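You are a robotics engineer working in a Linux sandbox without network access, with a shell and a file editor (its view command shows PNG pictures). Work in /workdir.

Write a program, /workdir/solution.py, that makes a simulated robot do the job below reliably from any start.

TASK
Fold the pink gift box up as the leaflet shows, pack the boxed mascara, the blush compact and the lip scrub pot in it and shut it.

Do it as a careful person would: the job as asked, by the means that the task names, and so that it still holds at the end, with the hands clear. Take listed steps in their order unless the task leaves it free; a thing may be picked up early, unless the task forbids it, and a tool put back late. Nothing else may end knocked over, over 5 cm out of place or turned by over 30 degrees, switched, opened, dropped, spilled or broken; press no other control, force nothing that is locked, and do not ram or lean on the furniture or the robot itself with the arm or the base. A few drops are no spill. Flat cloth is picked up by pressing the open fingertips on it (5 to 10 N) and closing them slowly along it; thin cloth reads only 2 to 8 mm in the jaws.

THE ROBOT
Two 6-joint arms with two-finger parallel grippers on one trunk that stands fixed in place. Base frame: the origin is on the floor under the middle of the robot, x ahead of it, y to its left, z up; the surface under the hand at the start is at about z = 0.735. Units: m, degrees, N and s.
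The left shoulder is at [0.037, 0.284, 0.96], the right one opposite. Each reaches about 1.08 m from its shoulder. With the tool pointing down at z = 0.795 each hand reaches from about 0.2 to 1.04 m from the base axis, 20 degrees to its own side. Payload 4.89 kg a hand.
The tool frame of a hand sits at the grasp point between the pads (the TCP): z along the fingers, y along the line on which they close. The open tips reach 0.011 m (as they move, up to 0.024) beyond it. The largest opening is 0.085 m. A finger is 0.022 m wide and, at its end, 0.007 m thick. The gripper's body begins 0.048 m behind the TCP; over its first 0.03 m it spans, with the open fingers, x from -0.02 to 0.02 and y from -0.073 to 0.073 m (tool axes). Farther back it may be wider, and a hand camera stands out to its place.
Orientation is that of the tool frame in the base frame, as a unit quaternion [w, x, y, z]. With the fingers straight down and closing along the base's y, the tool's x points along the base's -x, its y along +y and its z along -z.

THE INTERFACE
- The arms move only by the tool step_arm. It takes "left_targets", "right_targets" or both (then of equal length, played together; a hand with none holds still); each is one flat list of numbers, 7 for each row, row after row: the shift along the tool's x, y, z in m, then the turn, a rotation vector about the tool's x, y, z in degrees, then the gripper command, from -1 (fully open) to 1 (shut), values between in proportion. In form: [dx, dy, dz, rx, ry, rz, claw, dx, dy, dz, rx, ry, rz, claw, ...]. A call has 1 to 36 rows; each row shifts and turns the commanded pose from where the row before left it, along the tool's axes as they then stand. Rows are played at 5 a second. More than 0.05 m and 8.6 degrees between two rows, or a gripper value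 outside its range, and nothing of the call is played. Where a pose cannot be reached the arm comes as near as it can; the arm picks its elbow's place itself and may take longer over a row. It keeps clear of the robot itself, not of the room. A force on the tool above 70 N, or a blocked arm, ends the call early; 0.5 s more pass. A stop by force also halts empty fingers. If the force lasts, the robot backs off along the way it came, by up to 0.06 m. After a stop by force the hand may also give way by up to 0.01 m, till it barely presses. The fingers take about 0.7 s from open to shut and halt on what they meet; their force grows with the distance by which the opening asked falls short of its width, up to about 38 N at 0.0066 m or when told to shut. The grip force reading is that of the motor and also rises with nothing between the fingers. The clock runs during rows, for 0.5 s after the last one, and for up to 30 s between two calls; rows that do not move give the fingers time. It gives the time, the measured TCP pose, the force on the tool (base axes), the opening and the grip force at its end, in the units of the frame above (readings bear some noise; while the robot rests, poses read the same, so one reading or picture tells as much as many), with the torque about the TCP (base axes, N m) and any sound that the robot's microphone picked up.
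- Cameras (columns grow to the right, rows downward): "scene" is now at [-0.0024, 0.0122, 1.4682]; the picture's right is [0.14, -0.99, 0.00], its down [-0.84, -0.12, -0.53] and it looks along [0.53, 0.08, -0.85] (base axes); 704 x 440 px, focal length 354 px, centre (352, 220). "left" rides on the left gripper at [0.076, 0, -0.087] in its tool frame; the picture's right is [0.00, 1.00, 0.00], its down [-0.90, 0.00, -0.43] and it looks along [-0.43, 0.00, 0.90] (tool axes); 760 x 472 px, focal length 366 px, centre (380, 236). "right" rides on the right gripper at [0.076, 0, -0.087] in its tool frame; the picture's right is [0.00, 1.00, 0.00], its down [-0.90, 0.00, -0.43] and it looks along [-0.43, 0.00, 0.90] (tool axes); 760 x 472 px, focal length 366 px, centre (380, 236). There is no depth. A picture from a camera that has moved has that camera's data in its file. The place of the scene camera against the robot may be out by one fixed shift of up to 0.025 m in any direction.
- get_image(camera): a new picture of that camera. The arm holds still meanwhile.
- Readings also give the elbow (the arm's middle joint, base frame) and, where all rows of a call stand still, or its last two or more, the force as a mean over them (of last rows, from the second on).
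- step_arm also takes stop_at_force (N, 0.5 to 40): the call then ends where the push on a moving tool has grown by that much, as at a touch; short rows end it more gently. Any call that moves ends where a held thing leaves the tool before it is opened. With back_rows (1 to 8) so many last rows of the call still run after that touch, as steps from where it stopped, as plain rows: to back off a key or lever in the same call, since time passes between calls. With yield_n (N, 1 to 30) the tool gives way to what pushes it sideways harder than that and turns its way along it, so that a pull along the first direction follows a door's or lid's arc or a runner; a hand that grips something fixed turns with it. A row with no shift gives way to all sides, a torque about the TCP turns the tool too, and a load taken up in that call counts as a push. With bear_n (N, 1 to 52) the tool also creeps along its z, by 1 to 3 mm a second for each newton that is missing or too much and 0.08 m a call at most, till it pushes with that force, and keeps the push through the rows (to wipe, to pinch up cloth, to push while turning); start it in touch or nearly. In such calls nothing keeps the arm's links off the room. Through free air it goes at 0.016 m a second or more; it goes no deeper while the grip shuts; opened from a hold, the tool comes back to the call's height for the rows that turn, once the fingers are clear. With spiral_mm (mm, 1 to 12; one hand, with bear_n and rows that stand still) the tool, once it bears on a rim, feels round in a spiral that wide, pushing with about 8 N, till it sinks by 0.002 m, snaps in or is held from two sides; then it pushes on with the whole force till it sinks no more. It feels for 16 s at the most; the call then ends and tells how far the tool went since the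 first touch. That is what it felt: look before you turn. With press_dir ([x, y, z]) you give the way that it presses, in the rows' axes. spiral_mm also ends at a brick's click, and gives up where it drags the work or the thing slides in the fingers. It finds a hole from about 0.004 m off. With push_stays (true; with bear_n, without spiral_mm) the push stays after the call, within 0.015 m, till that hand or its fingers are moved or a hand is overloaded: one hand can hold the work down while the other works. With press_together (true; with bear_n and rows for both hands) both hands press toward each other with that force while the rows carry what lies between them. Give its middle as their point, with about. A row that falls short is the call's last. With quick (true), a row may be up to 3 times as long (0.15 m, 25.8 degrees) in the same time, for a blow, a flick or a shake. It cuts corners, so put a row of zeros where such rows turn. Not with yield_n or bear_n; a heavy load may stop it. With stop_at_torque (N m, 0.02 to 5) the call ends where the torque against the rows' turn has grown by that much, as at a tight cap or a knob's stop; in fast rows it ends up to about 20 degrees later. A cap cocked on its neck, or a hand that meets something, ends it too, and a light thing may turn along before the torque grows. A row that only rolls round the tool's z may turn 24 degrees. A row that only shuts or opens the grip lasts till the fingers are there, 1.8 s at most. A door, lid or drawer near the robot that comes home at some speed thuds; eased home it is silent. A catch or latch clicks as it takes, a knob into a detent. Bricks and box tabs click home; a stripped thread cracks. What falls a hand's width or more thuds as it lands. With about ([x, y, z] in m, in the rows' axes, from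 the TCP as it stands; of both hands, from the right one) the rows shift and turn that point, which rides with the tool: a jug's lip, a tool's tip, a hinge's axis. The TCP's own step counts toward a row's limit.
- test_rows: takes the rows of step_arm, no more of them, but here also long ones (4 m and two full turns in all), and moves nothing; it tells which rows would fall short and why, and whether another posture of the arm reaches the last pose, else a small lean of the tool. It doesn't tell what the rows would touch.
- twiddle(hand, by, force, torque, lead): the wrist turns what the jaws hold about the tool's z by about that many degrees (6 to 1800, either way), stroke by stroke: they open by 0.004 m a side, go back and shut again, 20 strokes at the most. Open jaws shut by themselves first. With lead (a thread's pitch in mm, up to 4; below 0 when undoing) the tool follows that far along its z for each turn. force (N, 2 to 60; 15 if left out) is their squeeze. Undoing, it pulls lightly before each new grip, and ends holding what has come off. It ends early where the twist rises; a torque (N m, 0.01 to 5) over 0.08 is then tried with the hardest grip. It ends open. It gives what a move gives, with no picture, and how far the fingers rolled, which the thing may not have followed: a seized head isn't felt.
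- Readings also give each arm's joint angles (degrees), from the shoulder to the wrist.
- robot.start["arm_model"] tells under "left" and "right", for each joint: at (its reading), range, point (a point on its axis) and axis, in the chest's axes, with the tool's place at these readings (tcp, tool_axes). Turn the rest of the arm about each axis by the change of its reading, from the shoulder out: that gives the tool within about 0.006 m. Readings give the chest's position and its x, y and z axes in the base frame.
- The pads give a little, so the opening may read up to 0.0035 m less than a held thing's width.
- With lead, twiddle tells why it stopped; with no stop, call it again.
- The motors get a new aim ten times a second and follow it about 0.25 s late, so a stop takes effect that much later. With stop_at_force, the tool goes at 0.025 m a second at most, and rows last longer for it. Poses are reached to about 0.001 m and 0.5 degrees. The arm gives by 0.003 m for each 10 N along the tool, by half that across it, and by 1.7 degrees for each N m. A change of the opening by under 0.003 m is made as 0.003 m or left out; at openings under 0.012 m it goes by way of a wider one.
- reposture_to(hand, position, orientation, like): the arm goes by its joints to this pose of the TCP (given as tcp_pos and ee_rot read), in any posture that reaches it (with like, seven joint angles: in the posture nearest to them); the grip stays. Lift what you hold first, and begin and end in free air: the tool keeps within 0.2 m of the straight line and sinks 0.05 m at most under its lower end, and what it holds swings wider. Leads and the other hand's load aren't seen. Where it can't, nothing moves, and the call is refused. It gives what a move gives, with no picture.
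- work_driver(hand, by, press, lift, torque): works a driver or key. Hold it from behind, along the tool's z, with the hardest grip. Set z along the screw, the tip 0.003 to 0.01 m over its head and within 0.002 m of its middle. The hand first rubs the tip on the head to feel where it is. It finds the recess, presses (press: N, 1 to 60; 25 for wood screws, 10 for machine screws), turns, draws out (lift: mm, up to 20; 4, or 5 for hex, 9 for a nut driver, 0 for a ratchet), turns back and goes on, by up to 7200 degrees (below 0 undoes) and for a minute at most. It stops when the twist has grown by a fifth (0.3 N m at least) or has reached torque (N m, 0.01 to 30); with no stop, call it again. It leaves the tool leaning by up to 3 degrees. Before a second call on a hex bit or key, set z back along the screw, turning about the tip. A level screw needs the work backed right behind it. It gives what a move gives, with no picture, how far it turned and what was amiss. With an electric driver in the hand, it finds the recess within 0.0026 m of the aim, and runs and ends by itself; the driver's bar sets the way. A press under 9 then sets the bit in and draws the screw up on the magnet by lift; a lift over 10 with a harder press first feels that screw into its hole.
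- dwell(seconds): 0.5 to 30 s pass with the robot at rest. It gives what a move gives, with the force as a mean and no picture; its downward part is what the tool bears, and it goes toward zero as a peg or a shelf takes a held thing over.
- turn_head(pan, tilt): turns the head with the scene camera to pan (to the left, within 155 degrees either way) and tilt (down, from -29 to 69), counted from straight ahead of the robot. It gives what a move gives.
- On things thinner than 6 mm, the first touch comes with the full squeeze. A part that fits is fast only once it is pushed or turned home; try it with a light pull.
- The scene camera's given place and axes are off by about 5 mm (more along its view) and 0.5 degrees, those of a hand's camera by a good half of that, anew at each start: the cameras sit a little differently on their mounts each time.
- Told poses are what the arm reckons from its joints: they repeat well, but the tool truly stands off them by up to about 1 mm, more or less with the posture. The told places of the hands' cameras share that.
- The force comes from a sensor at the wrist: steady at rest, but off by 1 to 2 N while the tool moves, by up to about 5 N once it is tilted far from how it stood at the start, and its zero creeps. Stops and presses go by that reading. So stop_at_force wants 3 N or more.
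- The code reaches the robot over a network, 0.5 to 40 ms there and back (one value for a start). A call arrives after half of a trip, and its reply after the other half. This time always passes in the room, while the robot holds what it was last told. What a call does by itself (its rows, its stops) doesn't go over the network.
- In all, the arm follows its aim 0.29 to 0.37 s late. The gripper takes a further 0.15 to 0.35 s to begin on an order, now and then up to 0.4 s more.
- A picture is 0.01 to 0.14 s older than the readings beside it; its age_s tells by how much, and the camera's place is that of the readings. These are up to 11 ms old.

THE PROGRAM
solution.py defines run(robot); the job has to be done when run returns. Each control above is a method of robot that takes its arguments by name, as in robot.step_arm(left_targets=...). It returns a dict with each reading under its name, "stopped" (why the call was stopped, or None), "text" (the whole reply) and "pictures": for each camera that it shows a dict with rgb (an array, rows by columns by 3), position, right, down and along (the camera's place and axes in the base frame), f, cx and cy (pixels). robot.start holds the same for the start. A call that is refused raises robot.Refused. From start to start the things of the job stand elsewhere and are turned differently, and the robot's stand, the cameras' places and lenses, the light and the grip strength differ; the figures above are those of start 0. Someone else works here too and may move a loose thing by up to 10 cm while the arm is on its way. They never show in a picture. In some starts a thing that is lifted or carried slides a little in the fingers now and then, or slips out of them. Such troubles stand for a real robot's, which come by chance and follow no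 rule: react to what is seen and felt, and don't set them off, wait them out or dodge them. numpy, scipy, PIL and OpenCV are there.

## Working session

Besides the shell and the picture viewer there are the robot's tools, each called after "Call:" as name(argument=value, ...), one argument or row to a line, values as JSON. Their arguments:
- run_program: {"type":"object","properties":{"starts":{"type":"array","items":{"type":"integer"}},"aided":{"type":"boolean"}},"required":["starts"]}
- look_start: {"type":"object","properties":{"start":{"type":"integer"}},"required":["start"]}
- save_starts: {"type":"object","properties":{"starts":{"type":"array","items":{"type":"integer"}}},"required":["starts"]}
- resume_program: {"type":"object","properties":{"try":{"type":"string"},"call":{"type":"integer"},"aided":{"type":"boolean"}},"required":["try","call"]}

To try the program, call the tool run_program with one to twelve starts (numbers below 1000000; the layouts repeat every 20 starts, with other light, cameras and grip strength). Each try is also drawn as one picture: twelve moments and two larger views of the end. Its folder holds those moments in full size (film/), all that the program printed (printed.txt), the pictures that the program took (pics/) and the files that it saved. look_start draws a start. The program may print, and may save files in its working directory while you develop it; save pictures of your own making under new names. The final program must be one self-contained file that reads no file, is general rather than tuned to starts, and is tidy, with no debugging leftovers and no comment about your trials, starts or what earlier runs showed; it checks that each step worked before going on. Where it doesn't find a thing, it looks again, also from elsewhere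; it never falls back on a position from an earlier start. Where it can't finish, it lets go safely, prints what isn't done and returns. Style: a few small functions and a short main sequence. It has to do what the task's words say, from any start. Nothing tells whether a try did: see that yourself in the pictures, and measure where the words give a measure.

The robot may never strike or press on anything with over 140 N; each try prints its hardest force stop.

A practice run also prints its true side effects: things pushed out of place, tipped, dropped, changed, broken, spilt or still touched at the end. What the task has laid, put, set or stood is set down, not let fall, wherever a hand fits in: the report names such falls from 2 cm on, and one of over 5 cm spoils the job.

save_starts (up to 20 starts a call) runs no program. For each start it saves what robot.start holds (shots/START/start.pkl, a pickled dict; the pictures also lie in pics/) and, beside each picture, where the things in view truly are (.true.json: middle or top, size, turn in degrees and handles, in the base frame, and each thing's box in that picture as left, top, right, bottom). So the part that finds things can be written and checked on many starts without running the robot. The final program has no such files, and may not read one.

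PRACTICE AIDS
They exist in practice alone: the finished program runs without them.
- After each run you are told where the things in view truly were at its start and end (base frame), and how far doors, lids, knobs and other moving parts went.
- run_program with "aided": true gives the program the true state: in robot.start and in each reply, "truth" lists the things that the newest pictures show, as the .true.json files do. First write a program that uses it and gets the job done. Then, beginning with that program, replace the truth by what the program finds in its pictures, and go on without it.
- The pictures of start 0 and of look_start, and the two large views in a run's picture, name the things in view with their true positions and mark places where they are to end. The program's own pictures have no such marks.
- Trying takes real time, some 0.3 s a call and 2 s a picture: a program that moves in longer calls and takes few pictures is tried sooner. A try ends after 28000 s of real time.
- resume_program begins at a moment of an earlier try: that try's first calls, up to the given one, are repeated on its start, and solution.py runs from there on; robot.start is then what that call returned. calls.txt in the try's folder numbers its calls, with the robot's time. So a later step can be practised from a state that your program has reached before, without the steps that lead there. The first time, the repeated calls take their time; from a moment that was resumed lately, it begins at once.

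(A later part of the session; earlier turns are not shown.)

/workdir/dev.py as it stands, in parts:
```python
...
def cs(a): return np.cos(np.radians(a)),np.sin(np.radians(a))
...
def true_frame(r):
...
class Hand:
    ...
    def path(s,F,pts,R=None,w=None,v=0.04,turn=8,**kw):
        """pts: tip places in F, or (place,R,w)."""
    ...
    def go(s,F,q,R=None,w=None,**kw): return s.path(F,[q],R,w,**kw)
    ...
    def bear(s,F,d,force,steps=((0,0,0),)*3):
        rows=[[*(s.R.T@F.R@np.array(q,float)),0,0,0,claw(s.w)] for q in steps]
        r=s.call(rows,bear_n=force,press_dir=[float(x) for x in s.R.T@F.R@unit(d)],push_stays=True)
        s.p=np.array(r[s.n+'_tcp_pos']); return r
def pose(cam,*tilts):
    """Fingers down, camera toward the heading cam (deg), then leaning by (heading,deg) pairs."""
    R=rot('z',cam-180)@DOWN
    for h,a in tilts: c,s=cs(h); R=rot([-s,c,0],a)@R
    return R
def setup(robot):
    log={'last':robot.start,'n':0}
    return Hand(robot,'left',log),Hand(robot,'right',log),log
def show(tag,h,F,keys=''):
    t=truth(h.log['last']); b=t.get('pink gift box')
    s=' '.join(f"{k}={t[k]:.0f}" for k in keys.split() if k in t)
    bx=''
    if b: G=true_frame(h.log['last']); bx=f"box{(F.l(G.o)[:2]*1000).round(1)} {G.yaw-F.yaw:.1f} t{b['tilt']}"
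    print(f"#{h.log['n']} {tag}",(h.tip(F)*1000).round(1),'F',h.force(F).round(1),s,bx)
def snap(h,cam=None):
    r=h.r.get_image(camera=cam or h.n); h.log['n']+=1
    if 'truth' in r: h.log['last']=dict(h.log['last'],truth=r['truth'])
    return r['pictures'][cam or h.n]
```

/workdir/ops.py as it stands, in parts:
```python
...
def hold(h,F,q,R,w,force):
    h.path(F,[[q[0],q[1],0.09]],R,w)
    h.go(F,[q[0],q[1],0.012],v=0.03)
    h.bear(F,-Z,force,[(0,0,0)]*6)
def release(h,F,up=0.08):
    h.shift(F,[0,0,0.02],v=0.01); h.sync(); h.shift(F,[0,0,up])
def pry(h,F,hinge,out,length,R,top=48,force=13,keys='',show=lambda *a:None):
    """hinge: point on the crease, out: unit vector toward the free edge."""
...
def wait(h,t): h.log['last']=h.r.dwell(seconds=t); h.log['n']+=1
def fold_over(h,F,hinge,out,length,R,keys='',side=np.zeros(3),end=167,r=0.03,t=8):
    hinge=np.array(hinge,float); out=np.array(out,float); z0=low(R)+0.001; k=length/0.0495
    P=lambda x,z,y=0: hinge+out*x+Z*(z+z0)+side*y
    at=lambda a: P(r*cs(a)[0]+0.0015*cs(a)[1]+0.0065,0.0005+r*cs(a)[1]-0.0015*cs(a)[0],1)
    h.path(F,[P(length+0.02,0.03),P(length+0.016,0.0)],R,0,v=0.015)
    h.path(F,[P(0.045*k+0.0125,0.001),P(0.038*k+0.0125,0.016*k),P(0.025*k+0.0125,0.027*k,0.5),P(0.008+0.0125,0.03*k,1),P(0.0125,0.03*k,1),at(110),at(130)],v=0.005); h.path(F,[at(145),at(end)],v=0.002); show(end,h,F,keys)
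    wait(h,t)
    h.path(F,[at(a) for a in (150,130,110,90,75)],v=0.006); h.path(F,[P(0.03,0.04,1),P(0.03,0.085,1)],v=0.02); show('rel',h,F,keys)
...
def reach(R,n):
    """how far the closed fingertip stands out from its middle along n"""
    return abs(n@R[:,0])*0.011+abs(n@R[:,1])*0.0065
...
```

Call:
resume_program(
  try="027_start19",
  call=117,
  aided=true,
)

```text
start 19: the program ran to its end; ended at 295 s after 15 calls; force stops 0; side effects: gift is still touched; picture: runs/028_start19/film.png
truly, at the start (base frame, m): pink gift box middle [0.432, 0.113, 0.736], turned 10.0 degrees; boxed mascara middle [0.445, -0.16, 0.749], turned 102.0 degrees; pink gift box inside top [0.431, 0.114, 0.738], turned 10.0 degrees; blush compact middle [0.522, -0.163, 0.748], turned 85.0 degrees; lip scrub pot middle [0.593, -0.129, 0.749], turned 106.0 degrees; gift box leaflet middle [0.724, 0.186, 0.868], turned -92.0 degrees; pink gift box right back ear middle [0.522, 0.221, 0.736], turned to 0.0 degrees (shut 90.0, open 0.0); pink gift box right side middle [0.539, 0.132, 0.736], turned to -0.0 degrees (shut 90.0, open 0.0); pink gift box back wall middle [0.415, 0.202, 0.736], turned to -0.0 degrees (shut 90.0, open 0.0); pink gift box right lid wing middle [0.496, 0.308, 0.736], turned to 0.0 degrees (shut 90.0, open 0.0); spares tray middle [0.523, -0.151, 0.743], turned 97.0 degrees; pink gift box lid middle [0.4, 0.287, 0.736], turned to -0.0 degrees (shut 90.0, open 0.0); pink gift box right front ear middle [0.555, 0.041, 0.736], turned to -0.0 degrees (shut 90.0, open 0.0); pink gift box front wall middle [0.448, 0.023, 0.736], turned to -0.0 degrees (shut 90.0, open 0.0); pink gift box wall top middle [0.453, -0.005, 0.736],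 turned to -0.0 degrees (shut 90.0, open 0.0); pink gift box inner wall middle [0.458, -0.032, 0.736], turned to 0.0 degrees (shut 90.0, open 0.0)
truly, at the end (base frame, m): pink gift box middle [0.43, 0.141, 0.736], turned 11.0 degrees; boxed mascara middle [0.445, -0.16, 0.749], turned 102.0 degrees; pink gift box inside top [0.43, 0.142, 0.738], turned 11.0 degrees; blush compact middle [0.522, -0.163, 0.748], turned 85.0 degrees; lip scrub pot middle [0.593, -0.129, 0.749], turned 106.0 degrees; pink gift box back wall middle [0.413, 0.23, 0.736], turned to 0.0 degrees (shut 90.0, open 0.0); pink gift box left back ear middle [0.363, 0.192, 0.761], turned to 90.5 degrees (shut 90.0, open 0.0); pink gift box right back ear middle [0.474, 0.214, 0.761], turned to 88.7 degrees (shut 90.0, open 0.0); pink gift box wall top middle [0.441, 0.078, 0.786], turned to 75.7 degrees (shut 90.0, open 0.0); pink gift box left side middle [0.347, 0.125, 0.761], turned to 90.4 degrees (shut 90.0, open 0.0); pink gift box right side middle [0.513, 0.156, 0.761], turned to 89.7 degrees (shut 90.0, open 0.0); pink gift box inner wall middle [0.441, 0.082, 0.763], turned to 103.2 degrees (shut 90.0, open 0.0); pink gift box front wall middle [0.442, 0.075, 0.761], turned to 89.6 degrees (shut 90.0, open 0.0); pink gift box left front ear middle [0.388, 0.068, 0.761], turned to 89.6 degrees (shut 90.0, open 0.0); pink gift box right front ear middle [0.495, 0.088, 0.761], turned to 89.6 degrees (shut 90.0, open 0.0); pink gift box lid middle [0.398, 0.315, 0.736], turned to -0.0 degrees (shut 90.0, open 0.0)
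truly, parts that move: pink gift box right back ear turns from 90 (shut) to 0 (open) degrees: 0 at the start, -31.3 to 151.3 on the way, 88.7 at the end; pink gift box right side turns from 90 (shut) to 0 (open) degrees: -0 at the start, -0 to 147.6 on the way, 89.7 at the end; pink gift box back wall turns from 90 (shut) to 0 (open) degrees: -0 at the start, -0 to -0 on the way, 0 at the end; pink gift box right lid wing turns from 90 (shut) to 0 (open) degrees: 0 at the start, 0 to 0.1 on the way, 0.1 at the end; pink gift box lid turns from 90 (shut) to 0 (open) degrees: -0 at the start, -0 to -0 on the way, -0 at the end; pink gift box right front ear turns from 90 (shut) to 0 (open) degrees: -0 at the start, -31.3 to 150.3 on the way, 89.6 at the end; pink gift box front wall turns from 90 (shut) to 0 (open) degrees: -0 at the start, -0 to 90.5 on the way, 89.6 at the end; pink gift box wall top turns from 90 (shut) to 0 (open) degrees: -0 at the start, -0 to 97.3 on the way, 75.7 at the end
#3 3 [ -0.3 -59.6  20.3] F [-0.  13.4  4.6] LS=90 RS=90 LFE=90 RFE=90 FW=89 WT=88 IW=75 box[ 0.  -0.3] -0.1 t0
    0.0182 32.7
#4 6 [ -0.2 -61.8  20.9] F [-0.8  8.5  5.1] LS=90 RS=90 LFE=90 RFE=90 FW=89 WT=74 IW=97 box[ 0.  -0.4] -0.1 t0
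    0.0141 42.4
#5 9 [ -0.3 -62.7  20.9] F [ 0.3 11.   5.8] LS=90 RS=90 LFE=90 RFE=90 FW=90 WT=70 IW=105 box[-0.  -0.6] -0.1 t0
    0.0122 41.5
#6 12 [ -0.3 -62.3  21.1] F [-0.1 13.4  6.2] LS=90 RS=90 LFE=90 RFE=90 FW=89 WT=67 IW=106 box[-0.  -0.6] -0.1 t0
    0.0133 42.4
#7 15 [ -0.3 -61.6  21.5] F [ 0.4 16.4  6.3] LS=90 RS=90 LFE=90 RFE=90 FW=89 WT=63 IW=108 box[-0.  -0.7] -0.0 t0
    0.0144 43.3
#8 18 [ -0.4 -61.   22.2] F [ 1.2 17.4  5.4] LS=90 RS=90 LFE=90 RFE=90 FW=89 WT=57 IW=111 box[-0.  -0.7] -0.0 t0
    0.016 42.8
#9 12 [ -0.2 -62.2  21.2] F [-0.5 13.8  5.5] LS=90 RS=90 LFE=90 RFE=90 FW=89 WT=66 IW=107 box[-0.  -0.9] -0.0 t0
    0.0133 42.3
#10 6 [ -0.2 -63.3  20.9] F [-2.1  7.2  6.7] LS=90 RS=90 LFE=90 RFE=90 FW=90 WT=70 IW=106 box[-0.  -0.9] -0.0 t0
    0.0118 39.5
#11 0 [ -0.3 -64.1  20.5] F [-1.5  3.6  8. ] LS=90 RS=90 LFE=90 RFE=90 FW=90 WT=71 IW=109 box[-0.  -0.9] -0.0 t0
    0.0091 25.1
#14 rel [ -0.4 -92.2 118.3] F [ 0.3  0.7 -0.5] LS=90 RS=90 LFE=90 RFE=90 FW=90 WT=76 IW=103 box[ 0.  -0.9] -0.1 t0
```

```bash
cd /workdir
ls runs/028_start19/pics; tail -20 runs/028_start19/calls.txt | cut -c1-200
```

```text
148_scene.json
148_scene.png
149_right.json
149_right.png
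163_right.json
163_right.png
113 268.3 s step_arm
114 270.5 s step_arm
115 272.1 s step_arm
116 272.9 s step_arm
117 275.5 s dwell
118 275.5 s get_image
119 275.5 s get_image
120 276.6 s step_arm
121 278.6 s step_arm
122 279.8 s step_arm
123 281.2 s step_arm
124 282.6 s step_arm
125 284.0 s step_arm
126 286.0 s step_arm
127 287.9 s step_arm
128 290.5 s step_arm
129 292.5 s step_arm
130 293.5 s step_arm
131 294.5 s step_arm
132 294.5 s get_image
```

View /workdir/runs/028_start19/film.png

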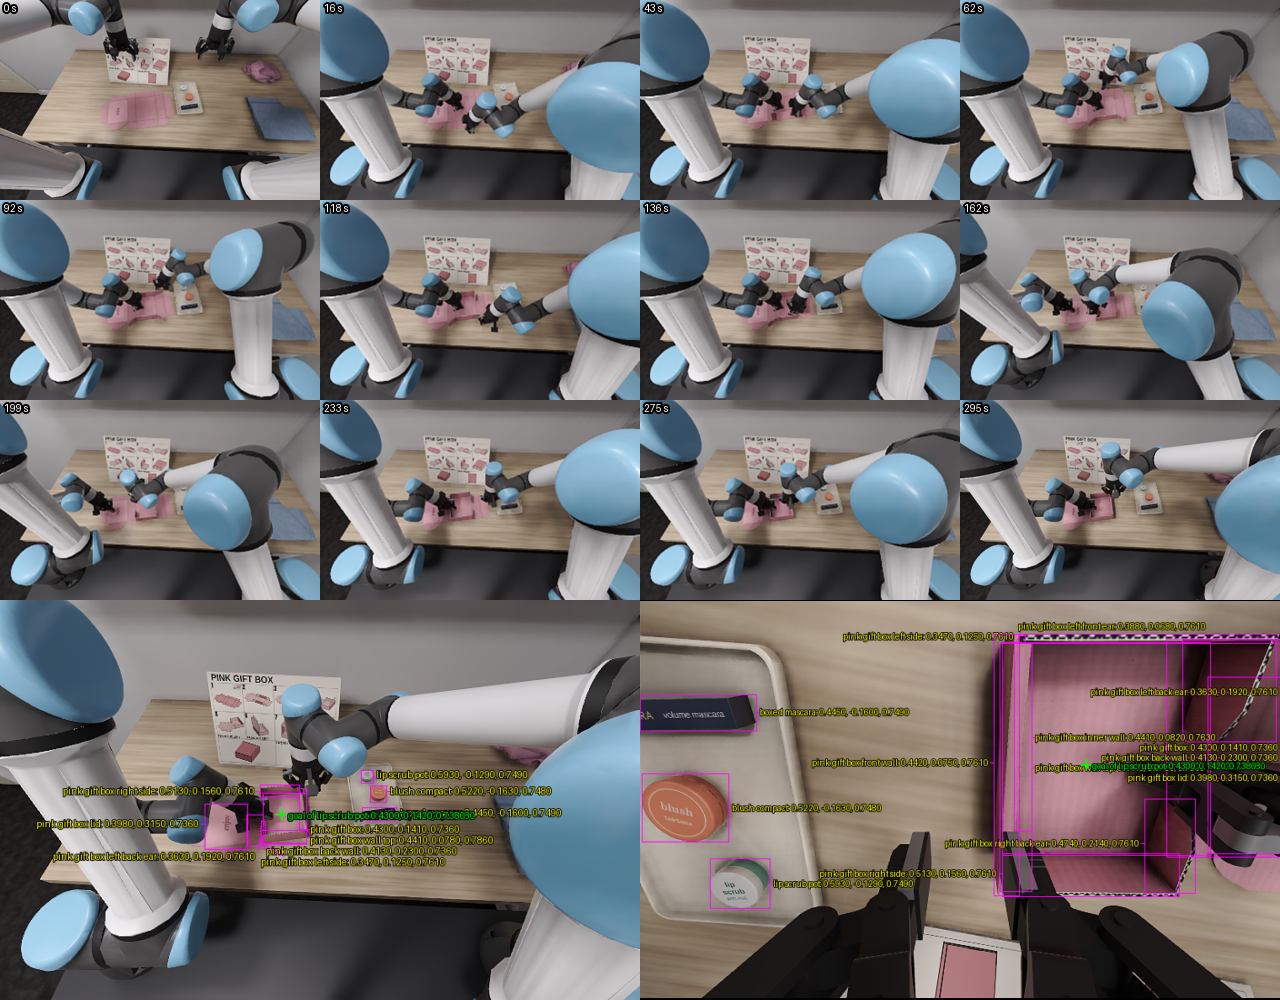

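```bash
cd /workdir; cat > solution.py <<'EOF'
import sys; sys.path.insert(0,'/workdir')
from ops import *
def run(robot):
    L,R,log=setup(robot); snap(R,'scene'); F=true_frame(log['last'])
    now=lambda: true_frame(log['last'])
    A='LS RS FW WT IW'
    RR=pose(-90,(-90,22)); RL=pose(90,(90,22))
    R.path(F,[[0,-0.061,0.075],[0,-0.061,0.06]],pose(180),0,v=0.02)
    for f in (5,12,25):
        R.bear(F,-Z,f,[(0,0,0)]*8); show(f,R,F,A)
    print(log['last']['text'][-600:])
    release(R,F); show('rel',R,F,A); R.go(F,[0,-0.12,0.13],RR)
    release(L,F); hold(L,now(),[0,0.21],RL,0,8); L.bear(F,-Z,8,[(0.001,-0.004,0)]*20); L.bear(F,-Z,35); snap(R,'scene')
    for sx,k in((-1,'LW'),(1,'RW')):
        out=np.array([sx,0,0.]); F=now()
        R.go(F,[sx*0.13,0.17,0.11],RR)
        pry(R,F,[sx*0.0793,0.19,0],out,0.0412,RR,keys=k+' LID BW')
        fold_over(R,now(),[sx*0.0793,0.19,0],out,0.0412,RR,k+' LID BW',side=np.array([0,-0.01,0]),r=0.026,end=172)
    F=now(); R.go(F,[0.05,0.1,0.12]); release(L,F); L.go(F,[0,0.3,0.1],pose(180))
    hold(R,now(),[0,0.165],RR,0,35); snap(R,'scene')
    pry(L,now(),[0,0.239,0],[0,1,0],0.040,pose(180),keys='FL LID BW')
    fold_over(L,now(),[0,0.239,0],[0,1,0],0.040,pose(180),'FL LID BW LW RW',r=0.026,end=172); snap(L)
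EOF
```

```text
(no output)
```

Call:
resume_program(
  try="028_start19",
  call=131,
  aided=true,
)

```text
start 19: the program ran to its end; ended at 450 s after 75 calls; force stops 0; side effects: gift lid is still touched; picture: runs/029_start19/film.png
truly, at the start (base frame, m): pink gift box middle [0.432, 0.113, 0.736], turned 10.0 degrees; boxed mascara middle [0.445, -0.16, 0.749], turned 102.0 degrees; pink gift box inside top [0.431, 0.114, 0.738], turned 10.0 degrees; blush compact middle [0.522, -0.163, 0.748], turned 85.0 degrees; lip scrub pot middle [0.593, -0.129, 0.749], turned 106.0 degrees; gift box leaflet middle [0.724, 0.186, 0.868], turned -92.0 degrees; pink gift box right back ear middle [0.522, 0.221, 0.736], turned to 0.0 degrees (shut 90.0, open 0.0); pink gift box right side middle [0.539, 0.132, 0.736], turned to -0.0 degrees (shut 90.0, open 0.0); pink gift box back wall middle [0.415, 0.202, 0.736], turned to -0.0 degrees (shut 90.0, open 0.0); pink gift box right lid wing middle [0.496, 0.308, 0.736], turned to 0.0 degrees (shut 90.0, open 0.0); spares tray middle [0.523, -0.151, 0.743], turned 97.0 degrees; pink gift box lid middle [0.4, 0.287, 0.736], turned to -0.0 degrees (shut 90.0, open 0.0); pink gift box right front ear middle [0.555, 0.041, 0.736], turned to -0.0 degrees (shut 90.0, open 0.0); pink gift box front wall middle [0.448, 0.023, 0.736], turned to -0.0 degrees (shut 90.0, open 0.0); pink gift box wall top middle [0.453, -0.005, 0.736], turned to -0.0 degrees (shut 90.0, open 0.0); pink gift box inner wall middle [0.458, -0.032, 0.736], turned to 0.0 degrees (shut 90.0, open 0.0)
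truly, at the end (base frame, m): pink gift box middle [0.461, 0.081, 0.737], turned 10.0 degrees; pink gift box lid middle [0.429, 0.255, 0.736], turned to 0.1 degrees (shut 90.0, open 0.0); pink gift box back wall middle [0.445, 0.17, 0.736], turned to -0.1 degrees (shut 90.0, open 0.0); pink gift box lid flap middle [0.419, 0.312, 0.756], turned to 99.3 degrees (shut 90.0, open 0.0); pink gift box right lid wing middle [0.504, 0.272, 0.755], turned to 98.3 degrees (shut 90.0, open 0.0); pink gift box left lid wing middle [0.353, 0.244, 0.754], turned to 99.7 degrees (shut 90.0, open 0.0); pink gift box right back ear middle [0.505, 0.154, 0.761], turned to 88.6 degrees (shut 90.0, open 0.0); pink gift box left back ear middle [0.394, 0.133, 0.761], turned to 90.4 degrees (shut 90.0, open 0.0); pink gift box left side middle [0.379, 0.066, 0.761], turned to 90.3 degrees (shut 90.0, open 0.0); pink gift box inner wall middle [0.472, 0.022, 0.761], turned to 89.2 degrees (shut 90.0, open 0.0); pink gift box wall top middle [0.473, 0.018, 0.786], turned to 90.0 degrees (shut 90.0, open 0.0); gift box leaflet middle [0.724, 0.186, 0.868], turned -92.0 degrees; spares tray middle [0.523, -0.151, 0.743], turned 97.0 degrees
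truly, parts that move: pink gift box right back ear turns from 90 (shut) to 0 (open) degrees: 0 at the start, 0 to 88.7 on the way, 88.6 at the end; pink gift box right side turns from 90 (shut) to 0 (open) degrees: -0 at the start, -0 to 90 on the way, 89.7 at the end; pink gift box back wall turns from 90 (shut) to 0 (open) degrees: -0 at the start, -0.1 to -0 on the way, -0.1 at the end; pink gift box right lid wing turns from 90 (shut) to 0 (open) degrees: 0 at the start, 0 to 165.2 on the way, 98.3 at the end; pink gift box lid turns from 90 (shut) to 0 (open) degrees: -0 at the start, -0 to 0.1 on the way, 0.1 at the end; pink gift box right front ear turns from 90 (shut) to 0 (open) degrees: -0 at the start, -0 to -0 on the way, -0 at the end; pink gift box front wall turns from 90 (shut) to 0 (open) degrees: -0 at the start, -0 to 90.5 on the way, 89.4 at the end; pink gift box wall top turns from 90 (shut) to 0 (open) degrees: -0 at the start, -0 to 93.6 on the way, 90 at the end
  > right ['heard: click, click']
#3 5 [ -0.1 -62.   53.2] F [ 0.2 -0.   4.9] LS=90 RS=90 FW=90 WT=81 IW=98 box[0. 0.] 0.0 t0
#4 12 [ -0.2 -61.8  53. ] F [-1.4 -0.9 11.5] LS=90 RS=90 FW=90 WT=81 IW=98 box[0. 0.] 0.0 t0
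#5 25 [ -0.2 -60.9  52. ] F [-3.9  0.  23. ] LS=90 RS=90 FW=90 WT=90 IW=89 box[ 0.2 -0. ] 0.0 t0
 1.3471]
right_tcp_pos: [0.4407, 0.0808, 0.8105]
right_ee_rot: [0.002, -0.092, 0.996, -0.002]
right_contact_force: [-3.8, -0.7, 23.0]
right_mean force: [-5.1, -1.16, 23.05]
right_still pressing with: 25
right_moment: [-0.08, 0.09, 0.0]
right_gripper_width: 0.0
right_grasp_force: 32.6
right_joint angles: [40.6, 32.4, 0.0, 100.4, 132.9, 90.3, 30.0]
right_elbow: [0.2291, -0.2661, 1.319]
right joints allow a turn about the tool's z of: [140.0, -200.0]
chest position: [-0.0007, -0.0005, 0.9599]
chest axes: [[1.0, 0.0, 0.0009], [0.0, 1.0, 0.0004], [-0.0009, -0.0004, 1.0]]
head pan, tilt: [2.3, 57.2]
#7 rel [ -0.3 -62.8 141.9] F [ 0.5  0.2 -0.5] LS=90 RS=90 FW=89 WT=90 IW=89 box[0.2 0.1] 0.0 t0
#27 off [-127.3  191.8   33.8] F [ 1.4  1.1 -1.6] LW=22 LID=0 BW=-0 box[ 2.6 -0.2] 0.1 t0
#30 172 [-60.  180.2  12.5] F [0.1 1.5 2.6] LW=167 LID=0 BW=-0 box[0. 0.] 0.0 t0
#33 rel [-109.7  180.2   90.1] F [ 0.9  1.2 -1.3] LW=100 LID=0 BW=-0 box[0. 0.] 0.0 t0
#44 off [128.6 190.5  32.5] F [ 0.9  1.6 -1.2] RW=23 LID=0 BW=-0 box[0. 0.] 0.0 t0
#47 172 [ 61.  180.6  13.4] F [1.9 0.7 3.7] RW=164 LID=0 BW=-0 box[-0.  -0.2] 0.0 t0
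#50 rel [110.9 180.7  90.4] F [ 1.6  0.9 -1.7] RW=98 LID=0 BW=-0 box[-0.  -0.2] 0.0 t0
#68 off [  1.  291.6  28.9] F [ 0.5  0.2 -0.1] FL=21 LID=0 BW=-0 box[ 0.1 -0. ] -0.0 t0
#71 172 [ -0.4 219.6   8.3] F [ 0.3 -0.3  4.3] FL=166 LID=0 BW=-0 LW=100 RW=98 box[0. 0.] 0.0 t0
#74 rel [ -0.9 269.3  86.2] F [ 0.1  0.6 -0.8] FL=99 LID=0 BW=-0 LW=100 RW=98 box[0.2 0.1] -0.0 t0
```

```bash
cd /workdir
cat >> ops.py <<'EOF'
def lid_pose(b,l,lean,d=0.10,gap=0.0,cam=180):
    e=lambda a: np.array([0,cs(a)[0],cs(a)[1]])
    R=pose(cam,(90,lean)); n=e(b+l-90)
    return (np.array([0,0.0666,0.0015])+0.049*e(b)+d*e(b+l)+n*(0.0015+reach(R,n)+gap),R,0)
EOF
cat > solution.py <<'EOF'
import sys; sys.path.insert(0,'/workdir')
from ops import *
def run(robot):
    L,R,log=setup(robot); snap(R,'scene'); F=true_frame(log['last'])
    now=lambda: true_frame(log['last'])
    A='BW LID FL LW RW LBE RBE'
    release(R,F); P=pose(180,(-90,15))
    R.path(F,[[0,-0.057,0.09],[0,-0.057,0.062]],P,0,v=0.02); R.bear(F,-Z,25,[(0,0,0)]*6); snap(R,'scene'); show('hold',R,F,A)
    pry(L,now(),[0,0.1155,0],[0,1,0],0.125,pose(180),keys=A,top=36,force=7,show=show)
    F=now()
    L.path(F,[([0,0.26,0.05],pose(180,(90,35)),0),([0,0.255,0.007],pose(180,(90,35)),0),([0,0.235,0.008],pose(180,(90,35)),0)],v=0.012)
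    for k in ((15,10,35,0.115),(35,10,35,0.11),(60,10,35,0.105),(90,10,35)):
        L.path(F,[lid_pose(*k)],v=0.008); show(k,L,F,A)
    wait(L,5); L.path(F,[lid_pose(b,8,35) for b in (80,70,60,50,40)],v=0.008); show('rel',L,F,A); snap(R,'scene')
    for k in ((70,10,35),(90,10,35),(90,25,32),(90,40,30)):
        L.path(F,[lid_pose(*k)],v=0.008); show(k,L,F,A)
    release(R,F,0.02); R.go(F,[0,-0.16,0.1],pose(-90,(-90,40)))
    for k in ((89,52,25),(88,62,22),(86,70,20),(86,76,18),(86,81,15),(87,85,15),(90,88,15)):
        L.path(F,[lid_pose(*k)],v=0.004); show(k,L,F,A)
        if k[1]==76: snap(R)
    for f in (5,12): L.bear(F,-Z,f,[(0,0,0)]*8); show(f,L,F,A)
    release(L,F); wait(L,5); snap(R); show('rel',L,F,A)
EOF
tail -2 runs/029_start19/calls.txt
```

```text
205 449.9 s step_arm
206 449.9 s get_image
```

Call:
resume_program(
  try="029_start19",
  call=205,
  aided=true,
)

```text
start 19: the program ran to its end; ended at 529 s after 44 calls; force stops 0; side effects: none; picture: runs/030_start19/film.png
truly, at the start (base frame, m): pink gift box middle [0.432, 0.113, 0.736], turned 10.0 degrees; boxed mascara middle [0.445, -0.16, 0.749], turned 102.0 degrees; pink gift box inside top [0.431, 0.114, 0.738], turned 10.0 degrees; blush compact middle [0.522, -0.163, 0.748], turned 85.0 degrees; lip scrub pot middle [0.593, -0.129, 0.749], turned 106.0 degrees; gift box leaflet middle [0.724, 0.186, 0.868], turned -92.0 degrees; pink gift box right back ear middle [0.522, 0.221, 0.736], turned to 0.0 degrees (shut 90.0, open 0.0); pink gift box right side middle [0.539, 0.132, 0.736], turned to -0.0 degrees (shut 90.0, open 0.0); pink gift box back wall middle [0.415, 0.202, 0.736], turned to -0.0 degrees (shut 90.0, open 0.0); pink gift box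 right lid wing middle [0.496, 0.308, 0.736], turned to 0.0 degrees (shut 90.0, open 0.0); spares tray middle [0.523, -0.151, 0.743], turned 97.0 degrees; pink gift box lid middle [0.4, 0.287, 0.736], turned to -0.0 degrees (shut 90.0, open 0.0); pink gift box right front ear middle [0.555, 0.041, 0.736], turned to -0.0 degrees (shut 90.0, open 0.0); pink gift box front wall middle [0.448, 0.023, 0.736], turned to -0.0 degrees (shut 90.0, open 0.0); pink gift box wall top middle [0.453, -0.005, 0.736], turned to -0.0 degrees (shut 90.0, open 0.0); pink gift box inner wall middle [0.458, -0.032, 0.736], turned to 0.0 degrees (shut 90.0, open 0.0)
truly, at the end (base frame, m): pink gift box middle [0.462, 0.081, 0.737], turned 10.0 degrees; boxed mascara middle [0.445, -0.16, 0.749], turned 102.0 degrees; pink gift box inside top [0.461, 0.082, 0.738], turned 10.0 degrees; blush compact middle [0.522, -0.163, 0.748], turned 85.0 degrees; lip scrub pot middle [0.593, -0.129, 0.749], turned 106.0 degrees; pink gift box wall top middle [0.473, 0.018, 0.785], turned to 93.6 degrees (shut 90.0, open 0.0); pink gift box inner wall middle [0.472, 0.022, 0.761], turned to 85.5 degrees (shut 90.0, open 0.0); pink gift box front wall middle [0.474, 0.015, 0.761], turned to 89.4 degrees (shut 90.0, open 0.0); spares tray middle [0.523, -0.151, 0.743], turned 97.0 degrees; pink gift box left front ear middle [0.419, 0.008, 0.761], turned to 89.6 degrees (shut 90.0, open 0.0); pink gift box left side middle [0.379, 0.066, 0.761], turned to 90.3 degrees (shut 90.0, open 0.0); pink gift box right side middle [0.544, 0.096, 0.761], turned to 89.8 degrees (shut 90.0, open 0.0); pink gift box left back ear middle [0.395, 0.133, 0.761], turned to 90.4 degrees (shut 90.0, open 0.0); pink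 gift box right back ear middle [0.506, 0.154, 0.761], turned to 88.6 degrees (shut 90.0, open 0.0); pink gift box back wall middle [0.445, 0.171, 0.737], turned to -0.0 degrees (shut 90.0, open 0.0); pink gift box lid middle [0.429, 0.255, 0.736], turned to 0.0 degrees (shut 90.0, open 0.0)
truly, parts that move: pink gift box right back ear turns from 90 (shut) to 0 (open) degrees: 0 at the start, 0 to 88.7 on the way, 88.6 at the end; pink gift box right side turns from 90 (shut) to 0 (open) degrees: -0 at the start, -0 to 89.8 on the way, 89.8 at the end; pink gift box back wall turns from 90 (shut) to 0 (open) degrees: -0 at the start, -0.1 to -0 on the way, -0 at the end; pink gift box right lid wing turns from 90 (shut) to 0 (open) degrees: 0 at the start, 0 to 165.2 on the way, 98.3 at the end; pink gift box lid turns from 90 (shut) to 0 (open) degrees: -0 at the start, -0 to 0.8 on the way, 0 at the end; pink gift box right front ear turns from 90 (shut) to 0 (open) degrees: -0 at the start, -0 to -0 on the way, -0 at the end; pink gift box front wall turns from 90 (shut) to 0 (open) degrees: -0 at the start, -0 to 90.5 on the way, 89.4 at the end; pink gift box wall top turns from 90 (shut) to 0 (open) degrees: -0 at the start, -0 to 94.1 on the way, 93.6 at the end
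2.6   0.9] F [0.1 0.2 0. ] LID=0 FL=99 LW=100 RW=98 LBE=90 box[ 0.2 -0. ] 0.0 t0
#11 bear [  0.5 248.2   0.5] F [-1.6  4.9 -0.1] LID=0 FL=116 LW=100 RW=98 LBE=90 box[ 0.2 -0. ] 0.0 t0
#12 up [  0.9 242.   26. ] F [-0.1  1.1 -1.3] LID=1 FL=107 LW=100 RW=98 LBE=90 box[ 0.3 -0. ] -0.0 t0
#13 up [  0.5 229.6  49.6] F [0.7 0.6 0.7] LID=-0 FL=99 LW=100 RW=98 LBE=90 box[ 0.2 -0. ] 0.0 t0
#14 up [  0.9 211.6  69.5] F [-0.3  0.4 -0.3] LID=-0 FL=99 LW=100 RW=98 LBE=90 box[ 0.2 -0. ] 0.0 t0
#15 off [  0.8 236.2  69.5] F [ 0.2 -0.1 -0.1] LID=-0 FL=99 LW=100 RW=98 LBE=90 box[ 0.2 -0. ] 0.0 t0
#17 (15, 10, 35, 0.115) [ -0.6 220.9  56.4] F [0.1 0.7 1.2] LID=0 FL=99 LW=100 RW=98 LBE=90 box[0. 0.] 0.0 t0
#18 (35, 10, 35, 0.11) [ -0.6 189.6 102.2] F [0.2 1.4 0.5] LID=0 FL=99 LW=100 RW=98 LBE=90 box[0. 0.] 0.0 t0
#19 (60, 10, 35, 0.105) [ -0.2 134.1 140. ] F [ 0.5  1.1 -0.2] LID=0 LW=100 RW=98 LBE=90 RBE=89 box[0. 0.] 0.0 t0
#20 (90, 10, 35) [  0.   54.5 150.6] F [0.4 0.6 0.7] BW=-0 LID=0 LBE=90 RBE=89 box[-0.  -0.1] -0.0 t0
#22 rel [ -0.3 175.5 102.4] F [0.2 1.  1.4] LID=0 FL=99 LW=100 RW=98 LBE=90 box[ 0.2 -0. ] 0.1 t0
#24 (70, 10, 35) [ -0.9 106.5 145.7] F [0.1 1.4 1.1] BW=-0 LID=0 LW=100 LBE=90 RBE=89 box[ 0.4 -0.1] 0.1 t0
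#25 (90, 10, 35) [ -0.7  54.  150.3] F [-0.3  0.4  0.9] BW=-0 LID=0 LBE=90 RBE=89 box[ 0.4 -0.1] 0.1 t0
#26 (90, 25, 32) [ -0.7  27.4 144.1] F [0.6 1.  0.9] BW=-0 LID=0 LBE=90 RBE=89 box[ 0.4 -0.1] 0.1 t0
#27 (90, 40, 30) [ -0.    3.4 129.9] F [0.3 0.8 1.1] BW=-0 LID=0 LBE=90 RBE=89 box[ 0.4 -0.1] 0.1 t0
#31 (89, 52, 25) [ -0.8 -10.  115.8] F [-0.1  0.8  0.7] BW=-0 LID=0 LBE=90 RBE=89 box[0.5 0.2] 0.0 t0
#32 (88, 62, 22) [ -1.1 -18.5 103.1] F [0.6 0.8 1. ] BW=-0 LID=0 LBE=90 RBE=89 box[0.5 0.2] 0.0 t0
#33 (86, 70, 20) [ -0.3 -21.9  93.5] F [0.4 0.7 0.7] BW=-0 LID=0 LBE=90 RBE=89 box[0.5 0.2] 0.0 t0
#34 (86, 76, 18) [ -0.5 -26.3  83.3] F [0.6 0.3 0.7] BW=-0 LID=0 LBE=90 RBE=89 box[0.5 0.2] 0.0 t0
#36 (86, 81, 15) [ -1.3 -28.8  75.5] F [0.7 0.9 0.6] BW=-0 LID=0 LBE=90 RBE=89 box[0.5 0.2] 0.0 t0
#37 (87, 85, 15) [ -1.3 -30.8  66.9] F [-0.   1.   0.8] BW=-0 LID=0 LBE=90 RBE=89 box[0.5 0.2] 0.0 t0
#38 (90, 88, 15) [ -0.5 -34.2  57.9] F [0.2 0.3 0.7] BW=-0 LID=0 LBE=90 RBE=89 box[0.5 0.2] 0.0 t0
#39 5 [ -0.6 -34.2  46.7] F [0.7 0.4 0.8] BW=-0 LID=0 LBE=90 RBE=89 box[0.5 0.2] 0.0 t0
#40 12 [ -0.8 -34.3  19.5] F [0.4 0.5 0.7] BW=-0 LID=0 LBE=90 RBE=89 box[0.5 0.2] 0.0 t0
#44 rel [ -1.7 -34.1 119.2] F [0.6 0.6 0.5] BW=-0 LID=0 LBE=90 RBE=89 box[0.5 0.2] 0.0 t0
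```

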